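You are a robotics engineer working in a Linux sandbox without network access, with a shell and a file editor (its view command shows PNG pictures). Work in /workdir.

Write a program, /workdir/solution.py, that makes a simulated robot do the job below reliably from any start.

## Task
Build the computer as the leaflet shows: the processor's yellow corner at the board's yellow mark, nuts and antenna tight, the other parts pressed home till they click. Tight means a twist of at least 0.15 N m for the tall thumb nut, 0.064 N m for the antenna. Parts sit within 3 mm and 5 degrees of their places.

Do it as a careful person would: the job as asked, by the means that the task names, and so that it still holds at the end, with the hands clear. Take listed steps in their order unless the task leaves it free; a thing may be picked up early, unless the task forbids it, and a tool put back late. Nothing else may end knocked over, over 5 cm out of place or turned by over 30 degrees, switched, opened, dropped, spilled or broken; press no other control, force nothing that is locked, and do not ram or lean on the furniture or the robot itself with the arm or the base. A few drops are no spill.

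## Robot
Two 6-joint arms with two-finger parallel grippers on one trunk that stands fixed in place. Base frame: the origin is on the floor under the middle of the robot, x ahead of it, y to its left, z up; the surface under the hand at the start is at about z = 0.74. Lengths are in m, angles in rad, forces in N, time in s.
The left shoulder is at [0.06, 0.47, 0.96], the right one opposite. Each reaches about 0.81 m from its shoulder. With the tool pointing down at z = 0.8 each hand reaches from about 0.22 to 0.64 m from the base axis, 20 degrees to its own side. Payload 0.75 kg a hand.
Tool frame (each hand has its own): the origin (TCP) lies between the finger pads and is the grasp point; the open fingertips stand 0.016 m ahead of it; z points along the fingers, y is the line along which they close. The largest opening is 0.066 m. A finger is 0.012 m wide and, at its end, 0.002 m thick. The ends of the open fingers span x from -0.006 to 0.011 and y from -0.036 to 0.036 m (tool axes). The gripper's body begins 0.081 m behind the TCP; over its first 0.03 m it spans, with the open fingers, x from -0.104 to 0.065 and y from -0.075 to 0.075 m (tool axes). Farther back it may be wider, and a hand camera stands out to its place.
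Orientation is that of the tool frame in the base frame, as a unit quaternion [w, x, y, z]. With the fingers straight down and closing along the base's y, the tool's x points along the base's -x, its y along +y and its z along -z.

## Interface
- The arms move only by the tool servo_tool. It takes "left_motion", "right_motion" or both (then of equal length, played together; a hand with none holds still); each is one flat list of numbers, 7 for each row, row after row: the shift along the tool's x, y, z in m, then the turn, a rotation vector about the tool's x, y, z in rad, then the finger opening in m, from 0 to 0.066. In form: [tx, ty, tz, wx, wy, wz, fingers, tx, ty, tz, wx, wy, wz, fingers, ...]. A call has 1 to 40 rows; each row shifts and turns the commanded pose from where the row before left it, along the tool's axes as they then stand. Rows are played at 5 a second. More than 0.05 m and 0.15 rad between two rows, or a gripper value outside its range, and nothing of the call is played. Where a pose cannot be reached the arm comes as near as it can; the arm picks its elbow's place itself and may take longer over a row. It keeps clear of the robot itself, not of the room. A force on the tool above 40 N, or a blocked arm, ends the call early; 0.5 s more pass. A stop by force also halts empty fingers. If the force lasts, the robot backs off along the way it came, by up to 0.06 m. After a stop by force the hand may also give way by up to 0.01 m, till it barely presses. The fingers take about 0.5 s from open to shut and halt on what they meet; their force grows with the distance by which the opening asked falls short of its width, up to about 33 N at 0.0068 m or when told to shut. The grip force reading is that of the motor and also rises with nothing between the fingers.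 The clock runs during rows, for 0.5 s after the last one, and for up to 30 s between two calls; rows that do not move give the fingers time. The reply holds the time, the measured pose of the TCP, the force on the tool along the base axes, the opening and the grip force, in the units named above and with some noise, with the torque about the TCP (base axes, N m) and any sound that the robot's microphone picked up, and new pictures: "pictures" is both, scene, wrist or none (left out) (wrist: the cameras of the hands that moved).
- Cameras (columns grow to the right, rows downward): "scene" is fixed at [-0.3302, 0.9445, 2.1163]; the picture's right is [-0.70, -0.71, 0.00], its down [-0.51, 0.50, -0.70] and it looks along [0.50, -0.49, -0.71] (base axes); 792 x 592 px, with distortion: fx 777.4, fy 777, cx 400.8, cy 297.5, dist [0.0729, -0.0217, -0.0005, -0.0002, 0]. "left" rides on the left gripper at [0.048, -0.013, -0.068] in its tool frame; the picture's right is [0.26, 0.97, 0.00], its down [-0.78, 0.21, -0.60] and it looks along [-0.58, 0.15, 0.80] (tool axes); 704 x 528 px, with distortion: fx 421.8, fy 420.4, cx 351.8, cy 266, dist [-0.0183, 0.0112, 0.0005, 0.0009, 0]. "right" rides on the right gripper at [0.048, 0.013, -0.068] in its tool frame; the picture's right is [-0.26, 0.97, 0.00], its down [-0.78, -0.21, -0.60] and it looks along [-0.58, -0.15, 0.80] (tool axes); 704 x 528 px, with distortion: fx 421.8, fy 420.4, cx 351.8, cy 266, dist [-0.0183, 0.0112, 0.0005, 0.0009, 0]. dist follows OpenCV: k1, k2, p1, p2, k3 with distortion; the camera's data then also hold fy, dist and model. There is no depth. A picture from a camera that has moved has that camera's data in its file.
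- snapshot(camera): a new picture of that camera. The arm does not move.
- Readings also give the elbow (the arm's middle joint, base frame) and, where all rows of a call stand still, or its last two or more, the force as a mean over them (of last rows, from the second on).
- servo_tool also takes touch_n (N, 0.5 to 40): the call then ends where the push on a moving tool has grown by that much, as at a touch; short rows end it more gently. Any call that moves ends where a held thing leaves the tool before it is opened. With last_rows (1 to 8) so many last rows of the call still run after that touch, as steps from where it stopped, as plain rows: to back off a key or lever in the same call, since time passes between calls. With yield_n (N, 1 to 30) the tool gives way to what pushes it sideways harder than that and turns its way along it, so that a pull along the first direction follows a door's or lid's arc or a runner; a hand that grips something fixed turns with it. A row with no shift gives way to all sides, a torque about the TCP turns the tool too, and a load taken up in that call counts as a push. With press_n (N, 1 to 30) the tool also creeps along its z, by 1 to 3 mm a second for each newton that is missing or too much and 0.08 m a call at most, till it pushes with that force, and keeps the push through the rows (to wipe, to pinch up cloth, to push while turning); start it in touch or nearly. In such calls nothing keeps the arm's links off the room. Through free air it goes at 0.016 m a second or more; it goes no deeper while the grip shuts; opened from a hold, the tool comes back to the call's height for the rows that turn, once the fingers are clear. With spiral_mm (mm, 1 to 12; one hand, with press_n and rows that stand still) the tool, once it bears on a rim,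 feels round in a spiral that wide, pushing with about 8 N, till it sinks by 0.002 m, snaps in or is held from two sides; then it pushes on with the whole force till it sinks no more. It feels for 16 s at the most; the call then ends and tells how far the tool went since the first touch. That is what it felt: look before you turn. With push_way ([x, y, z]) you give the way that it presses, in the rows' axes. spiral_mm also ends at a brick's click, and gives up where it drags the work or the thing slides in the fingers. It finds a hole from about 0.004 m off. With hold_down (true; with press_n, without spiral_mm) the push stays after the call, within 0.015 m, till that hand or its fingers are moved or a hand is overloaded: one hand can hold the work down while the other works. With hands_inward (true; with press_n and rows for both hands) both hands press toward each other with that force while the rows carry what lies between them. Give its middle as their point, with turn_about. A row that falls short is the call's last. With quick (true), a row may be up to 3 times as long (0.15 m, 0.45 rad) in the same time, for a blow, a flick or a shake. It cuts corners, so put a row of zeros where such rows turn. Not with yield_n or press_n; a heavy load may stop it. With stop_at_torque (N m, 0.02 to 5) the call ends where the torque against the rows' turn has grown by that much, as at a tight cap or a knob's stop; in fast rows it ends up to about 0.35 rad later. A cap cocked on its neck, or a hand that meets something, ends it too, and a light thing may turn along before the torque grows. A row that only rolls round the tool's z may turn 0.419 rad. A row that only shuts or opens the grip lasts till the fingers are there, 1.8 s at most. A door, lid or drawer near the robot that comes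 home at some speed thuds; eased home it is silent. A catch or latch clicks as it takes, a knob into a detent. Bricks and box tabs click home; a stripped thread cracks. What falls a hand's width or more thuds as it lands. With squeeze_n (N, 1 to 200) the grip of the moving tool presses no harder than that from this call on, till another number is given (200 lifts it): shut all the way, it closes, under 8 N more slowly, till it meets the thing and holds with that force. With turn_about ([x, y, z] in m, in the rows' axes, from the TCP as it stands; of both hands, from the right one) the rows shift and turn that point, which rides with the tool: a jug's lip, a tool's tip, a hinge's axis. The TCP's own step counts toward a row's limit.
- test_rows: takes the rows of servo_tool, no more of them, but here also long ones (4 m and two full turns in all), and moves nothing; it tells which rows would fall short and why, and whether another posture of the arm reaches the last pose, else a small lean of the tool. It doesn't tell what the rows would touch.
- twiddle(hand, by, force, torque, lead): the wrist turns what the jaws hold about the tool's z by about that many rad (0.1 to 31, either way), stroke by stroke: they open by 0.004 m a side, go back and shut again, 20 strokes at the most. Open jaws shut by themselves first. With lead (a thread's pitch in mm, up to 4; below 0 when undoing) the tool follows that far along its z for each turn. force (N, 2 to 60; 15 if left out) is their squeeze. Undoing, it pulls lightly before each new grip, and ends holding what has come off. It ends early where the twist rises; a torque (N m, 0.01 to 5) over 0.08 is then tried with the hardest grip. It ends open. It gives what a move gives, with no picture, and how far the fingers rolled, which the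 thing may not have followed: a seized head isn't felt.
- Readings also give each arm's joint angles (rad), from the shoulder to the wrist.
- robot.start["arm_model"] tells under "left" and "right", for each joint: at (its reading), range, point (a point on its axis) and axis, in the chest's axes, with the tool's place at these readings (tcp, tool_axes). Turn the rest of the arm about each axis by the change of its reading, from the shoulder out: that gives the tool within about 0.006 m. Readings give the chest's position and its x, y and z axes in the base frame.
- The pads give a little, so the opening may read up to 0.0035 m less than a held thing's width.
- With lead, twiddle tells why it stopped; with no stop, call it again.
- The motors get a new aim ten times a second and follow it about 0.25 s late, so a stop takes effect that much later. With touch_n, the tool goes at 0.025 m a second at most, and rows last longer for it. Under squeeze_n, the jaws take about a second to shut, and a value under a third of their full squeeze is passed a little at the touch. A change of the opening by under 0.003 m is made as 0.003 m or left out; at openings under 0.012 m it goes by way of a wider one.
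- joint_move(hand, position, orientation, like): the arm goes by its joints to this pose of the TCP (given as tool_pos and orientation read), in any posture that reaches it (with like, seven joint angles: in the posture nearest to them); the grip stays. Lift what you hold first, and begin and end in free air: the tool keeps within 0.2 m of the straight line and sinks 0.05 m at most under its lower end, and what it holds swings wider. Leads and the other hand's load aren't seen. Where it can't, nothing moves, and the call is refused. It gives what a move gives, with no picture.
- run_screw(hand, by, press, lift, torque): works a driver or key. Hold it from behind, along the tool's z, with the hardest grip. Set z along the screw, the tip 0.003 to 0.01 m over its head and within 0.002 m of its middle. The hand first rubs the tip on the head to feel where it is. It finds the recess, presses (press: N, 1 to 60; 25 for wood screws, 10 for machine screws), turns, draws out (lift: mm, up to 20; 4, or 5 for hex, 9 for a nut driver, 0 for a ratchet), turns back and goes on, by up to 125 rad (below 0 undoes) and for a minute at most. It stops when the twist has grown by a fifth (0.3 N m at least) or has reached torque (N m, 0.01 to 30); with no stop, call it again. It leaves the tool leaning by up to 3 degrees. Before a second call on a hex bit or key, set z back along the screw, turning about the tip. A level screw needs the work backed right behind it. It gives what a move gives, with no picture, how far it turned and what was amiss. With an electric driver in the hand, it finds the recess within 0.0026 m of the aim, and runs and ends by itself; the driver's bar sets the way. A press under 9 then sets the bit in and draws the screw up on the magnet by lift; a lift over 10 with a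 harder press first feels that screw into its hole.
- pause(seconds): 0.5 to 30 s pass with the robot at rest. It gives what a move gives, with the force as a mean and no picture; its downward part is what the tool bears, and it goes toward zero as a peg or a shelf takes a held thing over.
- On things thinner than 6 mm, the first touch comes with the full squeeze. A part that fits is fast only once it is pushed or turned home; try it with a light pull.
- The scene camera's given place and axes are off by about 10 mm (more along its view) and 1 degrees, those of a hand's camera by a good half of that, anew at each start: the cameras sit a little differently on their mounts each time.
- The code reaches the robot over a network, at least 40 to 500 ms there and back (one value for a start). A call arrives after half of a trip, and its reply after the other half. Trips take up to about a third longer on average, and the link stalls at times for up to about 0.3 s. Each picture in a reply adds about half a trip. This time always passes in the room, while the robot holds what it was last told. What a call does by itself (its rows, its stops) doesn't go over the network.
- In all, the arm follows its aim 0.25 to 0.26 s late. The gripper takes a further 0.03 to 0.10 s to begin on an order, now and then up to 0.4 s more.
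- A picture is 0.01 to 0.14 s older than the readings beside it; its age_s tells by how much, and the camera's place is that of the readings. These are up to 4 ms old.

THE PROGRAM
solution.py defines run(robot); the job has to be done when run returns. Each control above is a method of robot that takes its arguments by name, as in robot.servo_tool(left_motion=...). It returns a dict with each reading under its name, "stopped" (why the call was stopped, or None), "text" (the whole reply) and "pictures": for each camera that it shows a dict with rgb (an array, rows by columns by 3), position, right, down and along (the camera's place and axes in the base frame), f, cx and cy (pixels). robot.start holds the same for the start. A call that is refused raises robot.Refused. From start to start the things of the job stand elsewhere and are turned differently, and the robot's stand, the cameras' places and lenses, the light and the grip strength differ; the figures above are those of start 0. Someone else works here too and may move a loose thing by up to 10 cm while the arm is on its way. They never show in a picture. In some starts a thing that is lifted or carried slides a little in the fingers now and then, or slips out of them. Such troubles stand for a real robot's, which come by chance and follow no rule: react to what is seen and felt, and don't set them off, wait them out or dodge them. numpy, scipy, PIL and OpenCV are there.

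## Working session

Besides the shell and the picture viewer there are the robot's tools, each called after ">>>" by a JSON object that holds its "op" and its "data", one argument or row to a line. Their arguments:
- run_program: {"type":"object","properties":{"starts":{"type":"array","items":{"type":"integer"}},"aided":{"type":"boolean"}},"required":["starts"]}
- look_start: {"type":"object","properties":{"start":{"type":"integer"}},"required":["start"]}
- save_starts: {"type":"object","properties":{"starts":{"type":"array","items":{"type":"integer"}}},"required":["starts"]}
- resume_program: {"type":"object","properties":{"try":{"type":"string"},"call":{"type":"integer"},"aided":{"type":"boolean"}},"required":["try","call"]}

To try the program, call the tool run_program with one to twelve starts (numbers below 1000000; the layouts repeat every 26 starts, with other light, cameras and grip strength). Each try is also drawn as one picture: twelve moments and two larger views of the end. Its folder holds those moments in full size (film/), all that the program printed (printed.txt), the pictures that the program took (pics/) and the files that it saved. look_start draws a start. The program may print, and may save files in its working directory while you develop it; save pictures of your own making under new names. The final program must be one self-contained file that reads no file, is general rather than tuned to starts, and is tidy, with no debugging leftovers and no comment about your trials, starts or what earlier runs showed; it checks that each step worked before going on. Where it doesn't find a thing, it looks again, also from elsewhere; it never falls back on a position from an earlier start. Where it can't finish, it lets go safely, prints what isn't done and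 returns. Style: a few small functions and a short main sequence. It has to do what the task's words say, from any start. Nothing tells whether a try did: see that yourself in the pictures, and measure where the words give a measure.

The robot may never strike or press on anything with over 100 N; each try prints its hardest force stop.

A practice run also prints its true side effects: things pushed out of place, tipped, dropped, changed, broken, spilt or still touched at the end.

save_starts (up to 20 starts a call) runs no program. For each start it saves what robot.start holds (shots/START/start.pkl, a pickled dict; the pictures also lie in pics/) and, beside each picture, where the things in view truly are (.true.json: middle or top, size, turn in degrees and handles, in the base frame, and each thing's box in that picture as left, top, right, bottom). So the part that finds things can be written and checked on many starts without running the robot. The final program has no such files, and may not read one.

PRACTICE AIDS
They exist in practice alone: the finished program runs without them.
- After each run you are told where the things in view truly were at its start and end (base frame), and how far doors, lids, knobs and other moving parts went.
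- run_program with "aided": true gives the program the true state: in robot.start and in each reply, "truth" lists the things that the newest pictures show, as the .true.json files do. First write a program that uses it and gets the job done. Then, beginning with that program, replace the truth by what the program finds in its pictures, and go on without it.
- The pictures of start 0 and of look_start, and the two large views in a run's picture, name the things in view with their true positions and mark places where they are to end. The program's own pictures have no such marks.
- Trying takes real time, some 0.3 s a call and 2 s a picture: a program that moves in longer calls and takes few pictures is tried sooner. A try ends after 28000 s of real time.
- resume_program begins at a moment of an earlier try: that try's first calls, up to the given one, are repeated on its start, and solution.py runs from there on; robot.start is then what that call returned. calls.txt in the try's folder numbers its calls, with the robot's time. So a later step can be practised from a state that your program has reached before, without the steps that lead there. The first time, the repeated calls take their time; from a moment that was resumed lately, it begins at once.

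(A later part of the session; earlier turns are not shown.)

```bash
cd /workdir && wc -l src/* && cat src/a_* src/b_* src/c_*
```

```text
   81 src/a_geometry.py
   84 src/b_solids.py
  135 src/c_parts.py
  236 src/d_vision.py
  101 src/e_belief.py
  201 src/f_arms.py
  123 src/g_moves.py
  154 src/h_desk.py
  132 src/i_finding.py
  235 src/j_taking.py
  156 src/k_fitting.py
   98 src/l_main.py
 1736 total
"""Builds the toy computer of the leaflet with two soft arms and their hand cameras.

Every part, the board and the fingers are known as 3D shapes. Fitting their edges to the hand
camera's pictures tells where a part stands, how it sits in the fingers and where its seat is.
"""
import copy
import itertools

import cv2
import numpy as np
from scipy.spatial.transform import Rotation

MM, DEG = 1e-3, np.pi / 180
TABLE_Z = 0.74
X, Y, Z = np.eye(3)
norm = np.linalg.norm


# ---------------------------------------------------------------- poses

def rot(vector):
    return cv2.Rodrigues(np.asarray(vector, float))[0]


def rotvec(R):
    return Rotation.from_matrix(R[:3, :3]).as_rotvec()


def pose(R=np.eye(3), p=(0, 0, 0)):
    T = np.eye(4)
    T[:3, :3], T[:3, 3] = R, p
    return T


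def shift(x=0.0, y=0.0, z=0.0):
    return pose(p=(x, y, z))


def turn(axis, angle):
    return pose(rot(axis * angle))


def inv(T):
    return pose(T[:3, :3].T, -T[:3, :3].T @ T[:3, 3])


def apply(T, points):
    return np.asarray(points) @ T[:3, :3].T + T[:3, 3]


def twist_of(T):
    return np.r_[T[:3, 3], rotvec(T)]


def moved(T, twist):
    """T shifted and turned along its own axes."""
    return T @ pose(rot(twist[3:]), twist[:3])


def adjoint(T):
    """Maps a small twist in T's own axes to the same motion in the axes that T is given in."""
    R, p = T[:3, :3], T[:3, 3]
    return np.block([[R, np.cross(p, R.T).T], [np.zeros((3, 3)), R]])


def yaw_of(T):
    return np.arctan2(T[1, 0] - T[0, 1], T[0, 0] + T[1, 1])


def on_table(x, y, yaw, z=0.0):
    return shift(x, y, TABLE_Z + z) @ turn(Z, yaw)


def wrap(angle, period=2 * np.pi):
    return (angle + period / 2) % period - period / 2


def spread(mm, degrees):
    """Standard deviations of a twist, one column for each of its six ways."""
    return np.diag(np.r_[np.ones(3) * mm * MM, np.ones(3) * degrees * DEG])


# ---------------------------------------------------------------- shapes

DULL, OUTLINED, SHARP = range(3)


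class Solid:
    """A convex piece between two rings of corners (mm), with a colour. Pictures show none of its edges, its outline or all."""

    def __init__(self, lower, upper, colour, look=SHARP):
        lower, upper = np.array(lower, float) * MM, np.array(upper, float) * MM
        n = len(lower)
        ring, after = np.arange(n), (np.arange(n) + 1) % n
        self.corners, self.colour, self.look = np.r_[lower, upper], np.array(colour, float), look
        sides = np.cross(upper[after] - lower, upper - lower[after])
        caps = [np.cross(c - c[0], c[after] - c[0]).sum(0) for c in (lower, upper)]
        normals = np.r_[sides, caps]
        middles = np.r_[(lower + upper + lower[after] + upper[after]) / 4, [lower.mean(0), upper.mean(0)]]
        normals *= np.sign(np.sum(normals * (middles - self.corners.mean(0)), 1))[:, None]
        self.normals = normals / norm(normals, axis=1)[:, None]
        self.offsets = np.sum(self.normals * middles, 1)
        self.edges = self.corners[np.r_[np.c_[ring, after], np.c_[ring, after] + n, np.c_[after, after + n]]]
        self.edge_faces = np.r_[np.c_[ring, ring * 0 + n], np.c_[ring, ring * 0 + n + 1], np.c_[ring, after]]

    def placed(self, T):
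        twin = copy.copy(self)
        twin.corners, twin.edges, twin.normals = apply(T, self.corners), apply(T, self.edges), self.normals @ T[:3, :3].T
        twin.offsets = self.offsets + twin.normals @ T[:3, 3]
        return twin


def prism(outline, z, colour, taper=1.0, look=SHARP):
    outline = np.array(outline, float)
    top = outline.mean(0) + (outline - outline.mean(0)) * taper
    return Solid([(*p, z[0]) for p in outline], [(*p, z[1]) for p in top], colour, look)


def box(x, y, z, colour, look=SHARP):
    """Each extent is a pair (from, to), or a half size about zero."""
    x, y = [(-e, e) if np.isscalar(e) else e for e in (x, y)]
    return prism([(x[0], y[0]), (x[1], y[0]), (x[1], y[1]), (x[0], y[1])], z, colour, look=look)


def post(x, y, radius, z, colour, taper=1.0, sides=20, look=SHARP):
    a = np.arange(sides) * 2 * np.pi / sides
    return prism(np.c_[x + radius * np.cos(a), y + radius * np.sin(a)], z, colour, taper, look)


def frame(x, y, inner, outer, z, colour, floor=None):
    """Four walls round a pocket, whose bottom may have a colour of its own."""
    (a, b), (c, d) = inner, outer
    pieces = [((-c, -a), (-d, d)), ((a, c), (-d, d)), ((-a, a), (-d, -b)), ((-a, a), (b, d))]
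    walls = [box(np.add(u, x), np.add(v, y), z, colour) for u, v in pieces]
    return walls + ([box((x - a, x + a), (y - b, y + b), (z[0], z[1] - 2.5), floor, DULL)] if floor else [])


def pierced(x, radius, half, z, colour, sides=16):
    """A plate with a round hole in its middle."""
    a = np.arange(sides + 1) * 2 * np.pi / sides
    rays = np.c_[np.cos(a), np.sin(a)]
    inner, outer = rays * radius + (x, 0), rays / np.abs(rays).max(1)[:, None] * half + (x, 0)
    return [prism([inner[k], outer[k], outer[k + 1], inner[k + 1]], z, colour) for k in range(sides)]


class Shape:
    """Solids that move together."""

    def __init__(self, solids):
        self.solids = solids
        self.first_face = first = np.cumsum([0] + [len(s.normals) for s in solids])[:-1]
        self.corners = np.concatenate([s.corners for s in solids])
        self.first_corner = np.cumsum([0] + [len(s.corners) for s in solids])[:-1]
        self.normals = np.concatenate([s.normals for s in solids])
        self.offsets = np.concatenate([s.offsets for s in solids])
        self.edges = np.concatenate([s.edges for s in solids])
        self.edge_faces = np.concatenate([s.edge_faces + k for s, k in zip(solids, first)])
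        a, b = self.normals[self.edge_faces.T]
        self.looks = np.minimum(np.concatenate([[s.look] * len(s.edges) for s in solids]), np.where(np.sum(a * b, 1) > 0.8, OUTLINED, SHARP))
        self.low, self.high = self.corners.min(0), self.corners.max(0)

    def distance(self, points):
        """How far points lie outside the shape, at least."""
        beyond = points @ self.normals.T - self.offsets
        return np.maximum.reduceat(beyond, self.first_face, 1).min(1)


# ---------------------------------------------------------------- the kit (mm; x away from the robot, y left)

TABLE, GREEN, GOLD, CREAM = (160, 192, 218), (50, 112, 76), (182, 155, 65), (235, 238, 225)
RED, WHITE, GREY, BLUE = (160, 58, 52), (215, 222, 222), (175, 190, 197), (53, 102, 175)
YELLOW, TRAY, CAGE, STEEL = (215, 190, 68), (78, 82, 88), (140, 150, 160), (195, 198, 200)
BLACK, BRASS, COPPER, ORANGE = (50, 53, 58), (115, 95, 35), (120, 72, 45), (185, 108, 55)
TEAL, PURPLE, SHROUD, DARK = (50, 145, 157), (112, 70, 175), (75, 82, 93), (22, 24, 26)
ALLOY = (160, 163, 163)
DECK, PCB, STUD = 10.5, 20.0, 46.0


def tint(colour, factor):
    return tuple(np.multiply(colour, factor))


def slot(x, y, inner, outer, colour):
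    return frame(x, y, inner, outer, (PCB, PCB + 6.8), colour, tint(colour, 0.5))


def board():
    solids = [box((-169.4, 79.2), (-181.4, 117.2), (3, DECK), TRAY), box((-162.6, 72.4), (-118.3, 109.6), (PCB - 0.3, PCB), GREEN),
              *frame(0, 0, (21, 21), (25, 25), (PCB, 25.5), CREAM), box(21, 21, (PCB, 22.6), tint(CREAM, 0.85)),
              box(18, 18, (22.6, 22.7), GOLD), prism([(-18.7, 35.2), (-35.2, 35.2), (-35.2, 18.7)], (PCB, PCB + 0.1), YELLOW),
              *slot(-90, 20, (2.6, 45.1), (4.55, 48.4), GREY), *slot(-150, 35, (2.6, 17.6), (4.55, 20.9), BLUE),
              *frame(-122, -96.1, (31.5, 11.7), (35, 13.9), (PCB, 22.5), BLACK),
              *frame(-80.1, -155, (2.8, 6.5), (7.9, 12), (DECK, 22.5), STEEL, DARK),
              post(-140.1, -155, 5.85, (DECK, 20.6), BRASS, sides=6), post(-140.1, -155, 2.85, (20.6, 27.8), BRASS)]
    for s in (-1, 1):
        solids += slot(-2.1, 58 * s, (66, 2.55), (69.3, 4.55), WHITE) + slot(-2.1, 81 * s, (66, 2.55), (69.3, 4.55), RED)
        solids += [post(STUD * s, 0, 4.95, (PCB, 28), tint(GREEN, 0.8)), post(STUD * s, 0, 4.95, (28, 28.1), STEEL),
                   post(STUD * s, 0, 3, (28.1, 42), STEEL)]
        solids += frame(19.9, -151.4 + 15.5 * s, (35.6, 4.6), (41.9, 12), (DECK, 32.7), CAGE, DARK)
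    return solids + [box((-22, 61.8), (-155, -147.8), (DECK, 32.7), CAGE)]


def processor():
    return [box(18, 18, (0, 0.4), GOLD, DULL), box(19.9, 19.9, (0.4, 1.9), GREEN, OUTLINED), box(16.75, 16.75, (1.9, 5.1), GREEN, DULL),
            box(16.75, 16.75, (5.1, 5.2), ALLOY), prism([(-15.5, 15.5), (-4.4, 15.5), (-15.5, 4.4)], (5.8, 5.85), YELLOW)]


def pedestal():
    return [box(24.8, 24.8, (0, 3.6), TRAY, OUTLINED), box(12, 12, (3.6, 16), tint(TRAY, 0.7), DULL)]


def cooler():
    solids = [box(28, 28, (0, 5.2), COPPER), box(26, 26, (5.2, 5.7), tint(COPPER, 0.5), DULL)]
    solids += [box(28, (y - 0.75, y + 0.75), (5.2, 28), ALLOY, SHARP if abs(y) > 22 else DULL) for y in np.linspace(-27.25, 27.25, 15)]
    for s in (-1, 1):
        solids += pierced(STUD * s, 3.9, (10, 11), (0, 3), ALLOY) + [box((28 * s, 36 * s), 11, (0, 3), ALLOY)]
    return solids


def nut():
    return [post(0, 0, 5.95, (0, 29.3), BLACK), post(0, 0, 10.45, (29.3, 39.1), BLACK), post(0, 0, 10.45, (39.1, 40), BLACK, 0.91),
            post(0, 0, 3.2, (40, 40.05), DARK)]


def fan():
    return [box(28, 28, (0, 15.5), BLACK), post(0, 0, 23, (15.5, 16), ORANGE, look=DULL)]


def memory(colour):
    labels = [box((5 * s, 55 * s), 3.6, (20.3, 27.2), BLACK) for s in (-1, 1)]
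    return [box(64.5, 0.8, (0, 6), GOLD), box(66.2, 3.45, (6, 36), colour)] + labels


def drive():
    return [box(35, 4, (0, 100), TEAL)]


def flash():
    plug = 12.5
    return [box(2.25, 6, (0, plug), STEEL), box(4.2, 9.2, (plug, 52), YELLOW)]


def antenna():
    return [post(0, 0, 7.7, (0, 12), BRASS), post(0, 0, 6.75, (12, 52.5), BLACK, 0.965), post(0, 0, 6.5, (52.5, 93), BLACK, 0.66)]


def heat_sink():
    base, fin = 6, 1.05
    fins = [box(31, (y - fin, y + fin), (base, 16), PURPLE) for y in np.linspace(fin - 11, 11 - fin, 5)]
    return fins + [box(31, 11, (0, base), PURPLE), box(30, 10, (base, 14), tint(PURPLE, 0.4), DULL)]


def graphics_card():
    fans = [post(0, 0, 29, (0, 0.05), DARK, sides=28).placed(shift(-0.0258, 0.038 * s, 0.0395) @ turn(Y, -np.pi / 2)) for s in (-1, 1)]
    return fans + [box(0.8, 44, (0, 7), GOLD), box(0.9, 80, (7, 75), tint(GREEN, 0.5)), box((-25.8, -1), 79.7, (9.3, 71.8), SHROUD)]


def sound_card():
    return [box(0.8, 16.6, (0, 7), GOLD), box(0.9, 49.7, (7, 55.7), BLUE, OUTLINED), box(3.8, 34.9, (8.3, 46.3), BLUE, OUTLINED)]


def rack(x, y, height):
    return [box(x, y, (0, height), TRAY)]


def memory_rack():
    return rack(75, 75, 20)


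def drive_rack():
    return rack(43, 50, 22)


def holder():
    return rack(18, 55, 15)


def card_rack():
    return rack(55, 90, 26)


def trunk():
    """The room that the robot keeps its hands out of."""
    shoulders = [post(60, y, 115, (810, 1000), DARK, sides=12, look=DULL) for y in (-470, 470)]
    return shoulders + [box((-300, 160), 600, (740, 810), TABLE, DULL)]


def hand(gap):
    """Fingers, rail, cameras and wrist in the tool frame."""
    def strut(tip, knee, y, z):
        rings = ((tip, (0, 1.8), 17.6), (knee, y, z))
        return [[(x[0], y[0], z), (x[0], y[1], z), (x[1], y[1], z), (x[1], y[0], z)] for x, y, z in rings]

    pieces = [(*strut((8.5, 2), (19.55, 9.95), (4.9, 27), -39), SHARP), (*strut((-1.3, 3), (-25, -9.3), (6.4, 23.5), -48), SHARP)]
    for knuckle in ([(19, -36.5), (25, -45), (27.5, -51), (27, -57), (21, -60), (10, -42)],
                    [(-22, -40), (-30, -51), (-30, -57), (-21, -60), (-8, -46)], [(-21, -58), (21, -58), (21, -82), (-21, -82)]):
        pieces.append(([(x, 5, z) for x, z in knuckle], [(x, 25, z) for x, z in knuckle], DULL))
    fingers = [Solid(*(np.array([a, b]) + (0, gap / MM / 2, 0)) * (1, s, 1), DARK, look) for a, b, look in pieces for s in (-1, 1)]
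    body = [((-30, 24), 75, (-115, -81)), ((-104, -30), 25, (-160, -96)), ((-35, 35), 35, (-215, -115)), ((24, 62), 25, (-100, -86))]
    return fingers + [box(*extents, DARK, DULL) for extents in body]
```

```bash
cd /workdir && cat src/d_* src/e_*
```

```text
# ---------------------------------------------------------------- seeing

CHROMA = 2.0 * np.eye(3) - 1.0 / 3


class View:
    """One picture without its distortion. T is the camera's pose in the base frame."""

    def __init__(self, picture, T, gain=1.0, camera=None):
        self.T, self.camera = T, camera
        self.f, self.c = np.array([picture["f"], picture["fy"]]), np.array([picture["cx"], picture["cy"]])
        K = np.array([[self.f[0], 0, self.c[0]], [0, self.f[1], self.c[1]], [0, 0, 1]])
        self.size = np.array(picture["rgb"].shape[1::-1])
        maps = cv2.initUndistortRectifyMap(K, np.array(picture["dist"], float), None, K, tuple(self.size), cv2.CV_32F)
        rgb = cv2.remap(np.float32(picture["rgb"]), *maps, cv2.INTER_CUBIC, borderMode=cv2.BORDER_REPLICATE)
        self.rgb = np.float32(rgb * gain)
        self.blurs = {}

    def blurred(self, sigma):
        if sigma not in self.blurs:
            self.blurs[sigma] = cv2.GaussianBlur(self.rgb, (0, 0), sigma) @ np.float32(CHROMA)
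        return self.blurs[sigma]

    def sample(self, pixels, sigma):
        flat = np.float32(pixels.reshape(len(pixels), -1, 2))
        colours = cv2.remap(self.blurred(sigma), flat, None, cv2.INTER_LINEAR, borderMode=cv2.BORDER_REPLICATE)
        return colours.reshape(*pixels.shape[:-1], 3)

    def pixels(self, points):
        """Where points given in the camera's axes appear."""
        return points[..., :2] / np.maximum(points[..., 2:], 1e-3) * self.f + self.c

    def rays(self, pixels):
        return np.c_[(pixels - self.c) / self.f, np.ones(len(pixels))]

    def ground(self, pixels, height):
        """Where pixels lie on a level plane that far above the table."""
        rays = self.rays(pixels) @ self.T[:3, :3].T
        return self.T[:3, 3] + rays * ((TABLE_Z + height - self.T[2, 3]) / np.minimum(rays[:, 2], -1e-3))[:, None]

    def inside(self, pixels, margin=4):
        return np.all((pixels > margin) & (pixels < self.size - 1 - margin), -1)


def render(view, scene, pixels):
    """Nearness (1 / depth), colour and owner of what `scene`, pairs of shape and pose, shows at pixels."""
    rays = view.rays(pixels)
    near, owner = np.zeros(len(rays)), np.full(len(rays), -1)
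    colour = np.tile(np.array(TABLE, float), (len(rays), 1))
    u, v = np.ascontiguousarray(pixels.T)
    for index, (shape, T) in enumerate(scene):
        C = inv(view.T) @ T
        eye, corners = inv(C)[:3, 3], apply(C, shape.corners)
        seen = view.pixels(corners)
        low, high = np.minimum.reduceat(seen, shape.first_corner), np.maximum.reduceat(seen, shape.first_corner)
        shown = np.maximum.reduceat(corners[:, 2], shape.first_corner) > 0
        shown &= np.all((high > pixels.min(0)) & (low < pixels.max(0)), 1)
        for k in np.flatnonzero(shown):
            solid = shape.solids[k]
            mine = np.flatnonzero((u > low[k, 0]) & (u < high[k, 0]) & (v > low[k, 1]) & (v < high[k, 1]))
            room = solid.offsets - solid.normals @ eye
            front = room < 0
            if not len(mine) or not front.any():
                continue
            w = (solid.normals @ C[:3, :3].T / room[:, None]) @ rays[mine].T
            enter = w[front].min(0)
            hit = enter > np.maximum(w[~front].max(0), near[mine])
            up = (solid.normals[front] @ T[2, :3])[w[front][:, hit].argmin(0)]
            near[mine[hit]], owner[mine[hit]] = enter[hit], index
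            colour[mine[hit]] = solid.colour * (0.68 + 0.32 * np.maximum(up, -0.5))[:, None]
    return near, colour, owner


class Edges:
    """Points on the visible edges of the first body of a scene, with the step in colour expected across them."""

    def __init__(self, view, scene, spacing=4.0, most=900, margin=4):
        shape, T = scene[0]
        C = inv(view.T) @ T
        facing = (shape.offsets < shape.normals @ inv(C)[:3, 3])[shape.edge_faces].sum(1)
        ends = apply(C, shape.edges)
        ids = np.flatnonzero((facing > 0) & (facing <= shape.looks))
        depth = np.maximum(ends[ids, :, 2].mean(1), 0.04)
        length = norm(ends[ids, 1] - ends[ids, 0], axis=1) / depth * view.f[0]
        count = np.clip(np.round(length / spacing), length > 1.5, 150).astype(int)
        along = (np.arange(count.sum()) - np.repeat(np.cumsum(count) - count, count) + 0.5) / np.repeat(count, count)
        ids = np.repeat(ids, count)
        way = ends[ids, 1] - ends[ids, 0]
        points = ends[ids, 0] + way * along[:, None]
        pixels = view.pixels(points)
        tangent = view.pixels(points + way * 1e-3) - pixels
        across = tangent[:, ::-1] * (-1, 1) / (norm(tangent, axis=1)[:, None] + 1e-12)
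        keep = np.flatnonzero((points[:, 2] > 0.015) & view.inside(pixels, margin))
        step = np.zeros((len(points), 3))
        if len(keep):
            p, a = pixels[keep], across[keep]
            near, colour, owner = render(view, scene, np.r_[p, p + 1.2 * a, p - 1.2 * a])
            near, colour, owner = near.reshape(3, -1), colour.reshape(3, -1, 3), owner.reshape(3, -1)
            step[keep] = (colour[1] - colour[2]) @ CHROMA
            clear = (near[0] * (points[keep, 2] - 0.2 * MM) < 1) & np.any(owner[1:] == 0, 0)
            keep = keep[clear & (norm(step[keep], axis=1) > 0.15 * colour[1:].mean((0, 2)) + 12)]
        if len(keep) > most:
            keep = keep[np.linspace(0, len(keep) - 1, most).astype(int)]
        self.points, self.across, self.step = apply(inv(C), points[keep]), across[keep], step[keep]
        self.ids, self.along, self.count = ids[keep], along[keep], len(keep)

    def response(self, change):
        """How well changes in colour (edge points first, colour last) agree with the expected steps."""
        size = norm(self.step, axis=1)
        along = np.einsum("n...c,nc->n...", change, np.float32(self.step / size[:, None]))
        agreement = along / (np.sqrt(np.einsum("...c,...c", change, change)) + 4)
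        return (along.T / size).T * np.abs(agreement)

    def flow(self, view, C):
        """Pixels of the points with the body at C in the camera's axes, and their change per twist."""
        points = apply(C, self.points)
        n = self.across * view.f / points[:, 2:]
        pull = np.c_[n, -np.sum(n * points[:, :2], 1) / points[:, 2]] @ C[:3, :3]
        return view.pixels(points), np.c_[pull, np.cross(self.points, pull)]

    def match(self, view, pixels, reach):
        """Distance across each edge to the best step in the picture, and how good that step is."""
        offsets = np.arange(-reach - 1.5, reach + 1.6, 0.5)
        line = view.sample(pixels[:, None] + self.across[:, None] * offsets[:, None], 0.7)
        offsets, score = offsets[2:-2], self.response(line[:, 4:] - line[:, :-4])
        left, middle, right = score[:, :-2], score[:, 1:-1], score[:, 2:]
        peaks = np.clip(middle / 0.22, 0, 1) * (middle >= left) * (middle > right)
        best = np.argmax((peaks + 0.3 * middle * (peaks > 0)) * np.exp(-0.5 * (offsets[1:-1] / reach) ** 2), 1)
        left, middle, right, peaks = [a[np.arange(self.count), best] for a in (left, middle, right, peaks)]
        fine = 0.25 * (left - right) / np.minimum(left - 2 * middle + right, -1e-6)
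        return offsets[1:-1][best] + np.clip(fine, -0.25, 0.25), peaks * view.inside(pixels)


def search(view, scene, freedom):
    """The pose, within the spread `freedom` about its present one, at which the first body's edges fit best."""
    T, rng = scene[0][1], np.random.default_rng(0)
    edges = Edges(view, scene, 5.0, 220, -30)
    if edges.count < 10:
        return T
    C = inv(view.T) @ T
    sways, ways = np.linalg.svd(edges.flow(view, C)[1] @ freedom / np.sqrt(edges.count), full_matrices=False)[1:]
    if norm(sways) < 1.2:
        return T
    freedom, pool, scale, width = freedom @ ways.T, np.zeros((1, 6)), np.ones(6), np.clip(norm(sways) / 3, 1.0, 12)
    tries = 12000 if sways[2] > 12 else 1200
    while True:
        pool = np.r_[pool, pool[rng.integers(len(pool), size=tries)] + rng.normal(size=(tries, 6)) * scale * (sways > 0.5)]
        twists = pool @ freedom.T
        turned = C[:3, :3] @ Rotation.from_rotvec(twists[:, 3:]).as_matrix()
        points = (edges.points @ turned.reshape(-1, 3).T).reshape(edges.count, -1, 3) + apply(C, twists[:, :3])
        pixels, across = view.pixels(points), edges.across[:, None] * max(width, 1.2)
        sigma = max(0.7, round(width * 0.6))
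        change = view.sample(pixels + across, sigma) - view.sample(pixels - across, sigma)
        score = np.clip(edges.response(change) / 0.4, -0.3, 1).mean(0) - 0.003 * np.sum(pool ** 2, 1)
        pool = pool[np.argsort(-score)[:20]]
        if width < 0.9:
            return moved(T, freedom @ pool[0])
        scale = np.minimum(0.6, 1.2 * width / (sways + 1e-6))
        width, tries = width * 0.65, np.clip(tries // 2, 400, 2000)


def refine(view, scene, freedom, prior):
    """Fits the first body of the scene, which may leave `prior` by the twist freedom @ u with u ~ N(0, 1).

    Gives the share of its edge points that fit, their number, u and the covariance of u.
    """
    u = np.linalg.solve(freedom, twist_of(inv(prior) @ scene[0][1]))
    for step, reach in enumerate((4, 2.5, 1.5, 1.5)):
        edges = Edges(view, scene) if step % 2 == 0 else edges
        if not edges.count:
            return 0.0, 0, u, np.eye(6)
        pixels, flow = edges.flow(view, inv(view.T) @ scene[0][1])
        (distance, good), J, du = edges.match(view, pixels, reach), flow @ freedom, 0 * u
        for _ in range(6):
            weight = 0.5 * good / (1 + ((distance - J @ du) / (0.45 * reach)) ** 2) ** 2
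            normal = J.T @ (J * weight[:, None]) + np.eye(6)
            du = np.linalg.solve(normal, J.T @ (weight * distance) - u)
        u = u + du
        scene[0] = (scene[0][0], moved(prior, freedom @ u))
    return np.mean(good * (np.abs(distance) < 1.2)), edges.count, u, np.linalg.inv(normal)


def hues(rgb):
    """Colours in units in which about 1 is a clear difference, whatever the shade."""
    total = rgb.sum(-1) + 60
    return np.stack([np.log(total) / 0.4, (rgb[..., 0] - rgb[..., 1]) / total / 0.05, (rgb[..., 1] - rgb[..., 2]) / total / 0.05], -1)


def likeness(seen, expected):
    size = 1 + 0.2 * norm(expected[..., 1:], axis=-1)
    return np.exp(-0.5 * np.sum((seen - expected) ** 2, -1) / size ** 2)


def stencil(view, shape, T):
    """Points (in its own axes) that show a shape and the table round it, their hues and their weights."""
    corners = view.pixels(apply(inv(view.T) @ T, shape.corners))
    low, high = corners.min(0), corners.max(0)
    grid = np.stack(np.meshgrid(*np.linspace(low - 0.2 * (high - low), high + 0.2 * (high - low), 22).T), -1).reshape(-1, 2)
    near, colour, owner = render(view, [(shape, T)], grid)
    on = owner == 0
    points = np.where(on[:, None], apply(view.T, view.rays(grid) / np.maximum(near, 1e-3)[:, None]), view.ground(grid, 0))
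    round_it = cv2.dilate(np.uint8(on).reshape(22, 22), np.ones((5, 5))).ravel() > on
    kind = np.unique(np.round(hues(colour) / 2), axis=0, return_inverse=True)[1].ravel()
    weight = on / np.sqrt(np.bincount(kind)[kind])
    weight = 0.7 * weight / max(weight.sum(), 1e-9) + 0.3 * round_it / max(round_it.sum(), 1)
    keep = np.flatnonzero(weight)[::2]
    return apply(inv(T), points[keep]), hues(colour[keep]), weight[keep] / weight[keep].sum()


def spot(view, shape, yaws, scene, count=3):
    """The likeliest poses of a shape on the table by the colours of a picture, where `scene` hides nothing."""
    step = np.clip(np.min((shape.high - shape.low)[:2]) / 7, 4 * MM, 16 * MM)
    places = np.stack(np.meshgrid(np.arange(0.2, 0.9, step), np.arange(-0.7, 0.7, step), TABLE_Z), -1).reshape(-1, 3)
    pixels = view.pixels(apply(inv(view.T), places + (shape.high + shape.low) * Z / 2))
    shown = view.inside(pixels) & (norm(places - view.T[:3, 3], axis=1) < 0.62)
    places, pixels = places[shown], pixels[shown]
    colours = hues(cv2.GaussianBlur(view.rgb, (0, 0), 1.0))
    busy = cv2.dilate(np.uint8(likeness(colours, hues(np.array(TABLE))) < 0.6), np.ones((7, 7)))
    places = places[busy[tuple(np.int32(pixels).T[::-1])] > 0]
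    grid = np.stack(np.meshgrid(*[np.arange(0, n, 4.0) for n in view.size]), -1)
    free = render(view, scene, grid.reshape(-1, 2))[2].reshape(grid.shape[:2]) < 0
    colours[..., 0] += 99 * (cv2.resize(np.uint8(free), tuple(view.size), interpolation=cv2.INTER_NEAREST) == 0)
    cells, found = np.unique(np.round(places / 0.25), axis=0, return_inverse=True)[1].ravel(), []
    for here in (places[cells == k] for k in np.unique(cells)):
        for yaw in yaws:
            points, expected, weight = stencil(view, shape, on_table(*here.mean(0)[:2], yaw))
            pixels = view.pixels(apply(inv(view.T), points @ rot(Z * yaw).T) + (here @ view.T[:3, :3])[:, None])
            seen = cv2.remap(colours, np.float32(pixels), None, cv2.INTER_NEAREST, borderValue=99)
            score = (likeness(seen, np.float32(expected)) + 0.35 * (seen[..., 0] > 90)) @ weight
            found += [(score[k], *here[k, :2], yaw) for k in np.argsort(-score)[:30]]
    best = []
    for score, x, y, yaw in sorted(found, reverse=True):
        if len(best) < count and all(norm((x, y) - T[:2, 3]) > 4 * step or abs(wrap(yaw - yaw_of(T))) > 1 for _, T in best):
            best.append((score, on_table(x, y, yaw)))
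    return best


# ---------------------------------------------------------------- what is known, and how well

def planar(mm, degrees):
    return spread(np.array([mm, mm, 0]), np.array([0, 0, degrees]))


class Body:
    """Something rigid whose pose `local` in the frame of its parent is estimated."""

    def __init__(self, world, name, solids=None):
        self.world, self.name, self.shape = world, name, solids and Shape(solids)
        self.parent = self.local = None
        self.slots = slice(len(world.cov), len(world.cov) + 6)
        world.cov = np.pad(world.cov, (0, 6))
        world.bodies.append(self)

    def put(self, parent, local, doubt):
        self.parent, self.local = parent, local
        self.world.cov[self.slots], self.world.cov[:, self.slots] = 0, 0
        self.loosen(doubt)

    def loosen(self, doubt):
        self.world.cov[self.slots, self.slots] += doubt @ doubt.T

    def doubts(self):
        """By how much it may have moved since it was last seen: as a rule, and at worst."""
        return [spread(0, 0)]

    def correct(self, change):
        self.local = moved(self.local, change)

    def known(self):
        return self.local is not None and (self.parent is None or self.parent.known())

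    def pose(self):
        return self.parent.pose() @ self.local if self.parent else self.local

    def jacobian(self):
        """Its twist, in its own axes, for a change of the whole estimate."""
        J = adjoint(inv(self.local)) @ self.parent.jacobian() if self.parent else np.zeros((6, len(self.world.cov)))
        J[:, self.slots] += np.eye(6)
        return J

    def family(self):
        """The body and what stands in it or is held by it."""
        return [self] + [b for b in self.world.bodies if b.parent is self and b.shape and b.local is not None]

    def whole(self):
        return Shape(self.shape.solids + [s.placed(b.local) for b in self.family()[1:] for s in b.shape.solids])


class World:
    """A Kalman filter over the poses of all things, the arms' joint errors and the cameras' mounts."""

    def __init__(self):
        self.bodies, self.cov = [], np.zeros((0, 0))

    def scene(self, without=()):
        return [(b.shape, b.pose()) for b in self.bodies if b.shape and b.known() and b not in without]

    def estimate(self):
        return self.cov.copy(), [dict(vars(b)) for b in self.bodies]

    def restore(self, estimate):
        self.cov = estimate[0].copy()
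        for body, state in zip(self.bodies, estimate[1]):
            vars(body).update(state)

    def measure(self, view, body, least):
        """Searches a picture for a body; gives the share of its edges that fit, and learns from them if it is at least `least`."""
        view.T, T = view.camera.pose(), body.pose()
        scene = [(body.whole(), T)] + self.scene(body.family())
        J = body.jacobian() - adjoint(inv(T) @ view.T) @ view.camera.jacobian()
        freedom = np.linalg.cholesky(J @ self.cov @ J.T + spread(0.1, 0.04) ** 2)
        scene[0] = (scene[0][0], search(view, scene, freedom))
        share, count, u, left = refine(view, scene, freedom, T)
        DEBUG(view, scene, body, share, count, u)
        share *= count >= 20 and norm(u) < 6
        if share >= least:
            gain = np.linalg.solve(freedom, J @ self.cov).T
            self.cov = self.cov - gain @ (np.eye(6) - left) @ gain.T
            for b in self.bodies:
                if b.local is not None:
                    b.correct(gain[b.slots] @ u)
        return share

    def fit(self, body, *views, doubts=None, least=0.35):
        """Fits a body to pictures of one moment, allowing for the least doubt that explains them; gives the best share, or 0."""
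        before = after = self.estimate()
        best = [0.0]
        for doubt in doubts or body.doubts():
            if np.mean(best) < 0.65:
                body.loosen(doubt)
                shares = [self.measure(view, body, least) for view in views]
                if max(shares) >= least and np.mean(shares) > 1.15 * np.mean(best):
                    best, after = shares, self.estimate()
                self.restore(before)
        self.restore(after)
        return max(best)
```

```bash
cd /workdir && cat src/f_* src/g_*
```

```text
# ---------------------------------------------------------------- the arms

UPPER, FORE, PALM = np.array([0.05955, 0, 0.3]), 0.3, 0.1997
LIMITS = np.array([[-2.9, -1.7, 0.52, -2.9, 0.25, -2.98], [2.9, 1.21, 2.9, 2.9, 2.14, 2.98]])
LAG = np.array([[-0.7, -26, -1.5, -1, -0.5, 0], [0.7, 5, 1.5, 1, 0.5, 0]]) * 1e-3
STIFFNESS = np.array([280, 220, 450, 23, 107, 15])
MOUNT = spread(np.array([4.5, 4.5, 8]), 0.5)
OPEN, EMPTY = 0.066, 0.0005


def links(shoulder, q):
    """The tool's pose, and a point and the axis of each joint."""
    R, p, points, axes = np.eye(3), shoulder, [], []
    for axis, angle, reach in zip((Z, Y, Y, X, Y, X), q - (0, 0, np.pi / 2, 0, 0, 0), (0 * X, UPPER, FORE * X, 0 * X, 0 * X, PALM * X)):
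        points.append(p)
        axes.append(R @ axis)
        R = R @ rot(axis * angle)
        p = p + R @ reach
    return pose(R @ rot(Y * np.pi / 2), p), np.array(points), np.array(axes)


def joints(shoulder, T):
    """The joint angles for a pose of the tool; those of the stretched arm where it is too far."""
    w, upper = T[:3, 3] - PALM * T[:3, 2] - shoulder, norm(UPPER)
    bend = np.arccos(np.clip((w @ w - upper ** 2 - FORE ** 2) / (2 * upper * FORE), -1, 1))
    lean = np.arctan2(norm(w[:2]), w[2]) - np.arctan2(FORE * np.sin(bend), upper + FORE * np.cos(bend))
    waist, crook = np.arctan2(w[1], w[0]), np.arctan2(UPPER[0], UPPER[2])
    M = (rot(Z * waist) @ rot(Y * (lean + bend - np.pi / 2))).T @ T[:3, :3] @ rot(-Y * np.pi / 2)
    return np.array([waist, lean - crook, bend + crook, np.arctan2(M[1, 0], -M[2, 0]), np.arccos(np.clip(M[0, 0], -1, 1)),
                     np.arctan2(M[0, 1], M[0, 2])])


def pointing(heading, tilt=0.0):
    """A tool that points down, leaning by `tilt` toward `heading`, with its camera on the side away from there."""
    return turn(Z, heading) @ turn(Y, np.pi - tilt)


def camera_pose(picture):
    axes = np.array([picture["right"], picture["down"], picture["along"]]).T
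    return pose(Rotation.from_matrix(axes).as_matrix(), picture["position"])


class Arm(Body):
    """`q` are the joint readings, `errors` what they are off by, and `lag` how far the command is ahead of them."""

    def __init__(self, world, side):
        self.stand = Body(world, side)
        self.stand.put(None, np.eye(4), spread(1.5, 0.02))
        super().__init__(world, side, hand(OPEN))
        start, self.sign = world.robot.start, 1 if side == "left" else -1
        self.shoulder = np.add(start["chest position"], start["arm_model"][side]["point"][1])
        self.errors, self.lag, self.q, self.gap, self.grip = np.zeros(6), LAG.mean(0), None, OPEN, OPEN
        self.put(self.stand, np.eye(4), np.diag([1, 1, 1, 3.5, 2.5, 3.5]) * DEG)
        self.read(start)
        self.camera = Body(world, side)
        self.camera.put(self, inv(self.pose()) @ camera_pose(start["pictures"][side]), MOUNT)

    def read(self, reply):
        q = np.array(reply[self.name + "_joint angles"])[[0, 1, 3, 4, 5, 6]] * np.where([1, 0, 0, 1, 0, 1], -self.sign, 1)
        T = links(self.shoulder, q)[0]
        q = q + np.linalg.pinv(self.rates(q)[:3]) @ apply(inv(T), reply[self.name + "_tool_pos"])
        if self.q is not None:
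            self.loosen(np.eye(6) * 0.05 * DEG * np.sqrt(np.abs(q - self.q).max()))
            self.lag = self.lag + self.q - q
        self.q, self.force = q, np.array(reply[self.name + "_ft_force"])
        if abs(reply[self.name + "_finger_gap"] - self.gap) > 0.15 * MM:
            self.gap = reply[self.name + "_finger_gap"]
            self.shape = Shape(hand(self.gap))

    def rates(self, q):
        """The tool's twist, in its own axes, for a turn of each joint."""
        T, points, axes = links(self.shoulder, q)
        return np.c_[np.cross(axes, T[:3, 3] - points) @ T[:3, :3], axes @ T[:3, :3]].T

    def pose(self, q=None):
        return self.stand.local @ links(self.shoulder, (self.q if q is None else q) + self.errors)[0]

    def jacobian(self):
        J = adjoint(inv(self.pose()) @ self.stand.local) @ self.stand.jacobian()
        J[:, self.slots] = self.rates(self.q + self.errors)
        return J

    def correct(self, change):
        self.errors = self.errors + change

    def angles(self, T):
        return joints(self.shoulder, inv(self.stand.local) @ T) - self.errors

    def reaches(self, T, spare=0.0):
        q = self.angles(T)
        return bool(np.all((q > LIMITS[0] + spare) & (q < LIMITS[1] - spare)))

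    def must_reach(self, T):
        if not self.reaches(T, -0.06):
            raise Failed("the " + self.name + " arm does not reach its aim")

    def at(self, T, distance, angle):
        step = twist_of(inv(self.pose()) @ T)
        return norm(step[:3]) < distance and norm(step[3:]) < angle

    def play(self, path=(), rest=0, wiggle=0.0, touching=False, **options):
        """Commands the joint angles of a path one after another, then stands still for `rest` rows.

        The robot leaves out tiny changes of its aim; a wiggle of the wrist makes it take them up.
        """
        aims, q = [self.q + self.lag, *path], self.q
        if wiggle:
            aims += [aims[-1] + np.eye(6)[5] * wiggle, aims[-1]]
        poses = [links(self.shoulder, aim)[0] for aim in aims]
        steps = [twist_of(inv(a) @ b) for a, b in zip(poses, poses[1:])] + [np.zeros(6)] * rest
        for aim in aims:
            q = np.clip(q, aim - LAG[1], aim - LAG[0])
        for first in range(0, len(steps), 40):
            rows = [float(v) for step in steps[first:first + 40] for v in (*step, self.grip)]
            reply = self.world.call("servo_tool", **{self.name + "_motion": rows}, **options)
            reply["stopped"] = reply["stopped"] or "out of reach" in reply["text"]
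            if reply["stopped"]:
                self.lag = np.zeros(6)
                return reply
        self.lag = aims[-1] - (self.q if touching or not len(path) else q)
        return reply

    def rows_to(self, stops, pace=0.04, load=0.0):
        """The commands that lead through stops (joint angles), each joint ahead by what its friction and load cost."""
        path, q, aim = [], self.q, self.q + self.lag
        for stop in stops:
            lag = np.where(np.abs(stop - q) < 0.001, np.clip(aim - q, *LAG), np.where(stop > q, LAG[1], LAG[0]))
            goal = np.clip(stop + load + lag, *LIMITS)
            poses = [links(self.shoulder, aim + (goal - aim) * k / 8)[0] for k in range(9)]
            longest = max(np.max(norm(twist_of(inv(a) @ b).reshape(2, 3), axis=1) / (pace, 0.135)) for a, b in zip(poses, poses[1:]))
            path += list(np.linspace(aim, goal, int(8 * longest) + 2)[1:])
            q, aim = stop, goal
        return path

    def line(self, target, spacing):
        T = self.pose()
        step = twist_of(inv(T) @ target)
        count = int(max(norm(step[:3]), norm(step[3:]) / 7) / spacing) + 1
        return [self.angles(moved(T, step * k / count)) for k in range(1, count + 1)]

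    def glide(self, target, pace=0.012):
        """Moves the tool along a straight line."""
        if self.play(self.rows_to(self.line(target, pace), 1.5 * pace))["stopped"]:
            raise Failed("something has stopped the " + self.name + " hand")

    def haul(self, target, spacing):
        """Takes a load along a straight line; the command runs ahead by as much as the arm has fallen behind."""
        load = np.zeros(6)
        for stop in self.line(target, spacing):
            for _ in range(4):
                if self.play(self.rows_to([stop], 0.005, load), rest=1, touching=True)["stopped"] or self.gap < EMPTY:
                    return
                load += stop - self.q
                st("haul", self)
                if self.at(self.pose(stop), 0.005, 0.06):
                    break

    def bear(self, target, force=0.0, point=(0, 0, 0), pace=3 * MM, **options):
        """Heads for a pose against whatever is in the way, pushing down on `point` (tool axes) with a further force."""
        push = -force * self.pose()[2, :3]
        load = self.rates(self.q).T @ np.r_[push, np.cross(point, push)] / STIFFNESS
        self.loosen(np.eye(6) * 0.03 * DEG)
        return self.play(self.rows_to([self.angles(target)], pace, load), rest=3, touching=True, **options)

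    def feel_about(self, width):
        """Presses down and feels round for a way in. That shifts the command, which is then set back to where the arm is."""
        reply = self.play(rest=10, press_n=9, spiral_mm=width, push_way=[float(v) for v in -self.pose()[2, :3]])
        position, orientation, like = [reply[self.name + key] for key in ("_tool_pos", "_orientation", "_joint angles")]
        self.world.call("joint_move", hand=self.name, position=position, orientation=orientation, like=like)
        self.lag = np.zeros(6)

    def steer(self, target, point=(0, 0, 0), within=0.5 * MM, slack=1.5 * MM, tries=4):
        """Brings `point` (tool axes) to its place at the target pose, level `within` and in height within `slack`."""
        self.must_reach(target)
        if not self.at(target, 0.015, 0.2):
            self.glide(target, 0.006)
        for _ in range(tries):
            T = self.pose()
            there = apply(T, point)
            weigh = np.diag(1 / np.r_[within, within, slack, [0.8 * DEG, 0.8 * DEG, 0.6 * DEG]])
            error = weigh @ np.r_[apply(target, point) - there, rotvec(target @ inv(T))]
            DEBUG_STEER(self, error / np.diag(weigh))
            if norm(error) < 1.2:
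                return True
            J = weigh @ adjoint(shift(*-there) @ T) @ self.rates(self.q + self.errors)
            change = np.linalg.lstsq(J * (1, 0, 1, 1, 1, 1), error, rcond=1e-6)[0]
            if norm(J @ change - error) > 0.7:
                change = np.linalg.lstsq(J, error, rcond=1e-6)[0]
            self.play(self.rows_to([self.q + change * (0.6 if norm(error) < 3 else 0.9)]), wiggle=0.04)
        return False

    def roll(self, angle, step=0.4, **options):
        """Turns the last joint alone to that angle."""
        aim = self.q + self.lag
        return self.play(np.linspace(aim, np.r_[aim[:5], angle], int(abs(angle - aim[5]) / step) + 2)[1:], **options)

    def fingers(self, gap, **options):
        self.grip = float(np.clip(gap, 0, OPEN))
        return self.play(rest=3, **options)


# ---------------------------------------------------------------- getting about

def outline(shape, spacing=9 * MM):
    """Points along a shape's edges, no two of them in the same small cell."""
    count = np.int32(norm(shape.edges[:, 1] - shape.edges[:, 0], axis=1) / spacing) + 2
    points = np.concatenate([np.linspace(a, b, n) for (a, b), n in zip(shape.edges, count)])
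    return points[np.unique(np.round(points / (spacing / 2)), axis=0, return_index=True)[1]]


def bulk(arm, q, count=14):
    """Points on the line from the elbow by the wrist to the hand."""
    T, points, _ = links(arm.shoulder, q + arm.errors)
    return np.r_[np.linspace(points[2], points[4], count), np.linspace(points[4], apply(T, (0, 0, -0.1)), 4)]


class Clearance:
    """Tells how much room an arm's hand, and what it holds, would have at other joint angles."""

    def __init__(self, arm, without=(), gap=None):
        self.arm, self.other = arm, arm.world.other(arm)
        self.shape = arm.whole() if gap is None else Shape(hand(gap))
        self.points = outline(self.shape)
        self.scene = arm.world.scene([*arm.family(), *without])

    def __call__(self, q):
        T = self.arm.pose(q)
        points = apply(T, self.points)
        own, other = bulk(self.arm, q), bulk(self.other, self.other.q)
        hands = np.r_[self.shape.distance(apply(inv(T), other)), self.other.shape.distance(apply(inv(self.other.pose()), own))]
        over_table = apply(inv(self.arm.world.top.pose()), points)[:, 2].min() - TABLE_Z
        least = min(over_table, norm(own[:, None] - other, axis=2).min() - 0.11, hands.min() - 0.03, 0.04)
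        for shape, place in self.scene:
            mine = apply(inv(place), points)
            near = np.all((mine > shape.low - least) & (mine < shape.high + least), 1) if least > 0 else ()
            if np.any(near):
                least = min(least, shape.distance(mine[near]).min(), self.shape.distance(apply(inv(T) @ place, shape.corners)).min())
        return least


def raised(arm, q, height, fold=0.0):
    """Joint angles with the tool at least that high, drawn toward the shoulder as far as that needs, or till the elbow is at `fold`."""
    T = arm.pose(q)
    T[2, 3] = max(T[2, 3], height)
    for _ in range(90):
        if arm.angles(T)[2] > max(fold, min(q[2] - 0.01, 0.75)):
            break
        T[:2, 3] -= 0.01 * (T[:2, 3] - PALM * T[:2, 2] - arm.shoulder[:2])
    return arm.angles(T)


def route(arm, goal, margin=0.033):
    """The lowest way to the joint angles `goal` that leaves room: the room that it has to spare, and its stops."""
    room, start = Clearance(arm), arm.q
    ends, routes = (room(start), room(goal)), []
    for fold, height in itertools.product((0, 1.9), np.r_[0, np.arange(0.86, 1.13, 0.04)]):
        stops, spare = [start, raised(arm, start, height, fold), raised(arm, goal, height, fold), goal], []
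        for a, b in zip(stops, stops[1:]):
            for q in np.linspace(a, b, int(np.abs(b - a).max() / 0.06) + 2)[1:]:
                away = [norm(arm.pose(q)[:3, 3] - arm.pose(end)[:3, 3]) for end in (start, goal)]
                spare.append(room(q) - min(margin, *(0.7 * e + 0.2 * d for e, d in zip(ends, away))))
        routes.append((min(spare), [b for a, b in zip(stops, stops[1:]) if norm(b - a) > 1e-4] or [goal]))
        if min(spare) > 0:
            break
    DEBUG_SAY(arm.name, "travel", arm.pose(goal)[:3, 3], "spare", max(r[0] for r in routes), len(routes))
    return max(routes, key=lambda route: route[0])


def travel(arm, target):
    """Goes to a pose in free air: slowly with a load at arm's length, and more slowly again if the arm is stopped on the way."""
    arm.must_reach(target)
    laden = len(arm.family()) > 1 and min(arm.q[2], arm.angles(target)[2]) < 1.3
    for pace in (0.015, 0.008, 0.005) if laden else (0.04, 0.015, 0.008):
        arm.play(arm.rows_to(route(arm, arm.angles(target))[1], pace), rest=1)
        if arm.at(target, 0.03, 0.15):
            return
    raise Failed("the " + arm.name + " arm does not get through")


def park(arm):
    place = shift(0.3, 0.46 * arm.sign, 1.02) @ pointing(0)
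    if norm((place - arm.pose())[:3, 3]) > 0.03:
        travel(arm, place)
        arm.fingers(OPEN)


def viewpoint(arm, point, way, distance, roll=0.0):
    """The tool's pose that shows a point, above the fingers in the picture, from that far along the unit vector `way`."""
    ray = arm.camera.local[:3, :3] @ (0, -0.3, 1) / norm((0, -0.3, 1))
    heading, tilt = np.arctan2(-way[1], -way[0]), np.arccos(way[2])
    R = pointing(heading, tilt)[:3, :3] @ rot(Z * roll) @ rot(np.cross(ray, Z) * np.arccos(ray[2]) / norm(ray[:2]))
    return pose(R, point + way * distance - R @ arm.camera.local[:3, 3])


def direction(heading, elevation):
    return np.array([np.cos(heading) * np.cos(elevation), np.sin(heading) * np.cos(elevation), np.sin(elevation)])


def lookouts(arm, point, distances, elevations):
    """Poses of the tool, within reach and with room round them, whose camera shows a point."""
    room, home = Clearance(arm), np.arctan2(*(arm.shoulder - point)[1::-1])
    for distance, elevation, swing, roll in itertools.product(distances, elevations, (0, 30, -30, 60, -60), (0, 80, -80)):
        T = viewpoint(arm, point, direction(home + swing * DEG, elevation * DEG), distance, roll * DEG)
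        if T[0, 3] > 0.2 and arm.reaches(T, 0.12) and room(arm.angles(T)) > 0.035:
            yield T


def watch(arm, body, place, skip=0):
    """Brings an arm's camera to where it shows much of a body that will be at `place`, and of the board."""
    desk = arm.world
    view, scene = copy.copy(desk.lenses[arm.camera]), [(body.shape, place)] + desk.scene([body, arm])

    def worth(T):
        view.T = T @ arm.camera.local
        edges = Edges(view, scene + [(arm.shape, T)], 8.0)
        return np.sqrt(abs(np.linalg.det(edges.across.T @ edges.across)))

    poses = sorted(lookouts(arm, place[:3, 3] + Z * 0.01, (0.2, 0.26, 0.32), (30, 39, 48)), key=worth, reverse=True)
    DEBUG_SAY("watch", len(poses))
    for T in np.roll(poses, -skip, 0):
        if route(arm, arm.angles(T))[0] > -0.004:
            return travel(arm, T)
```

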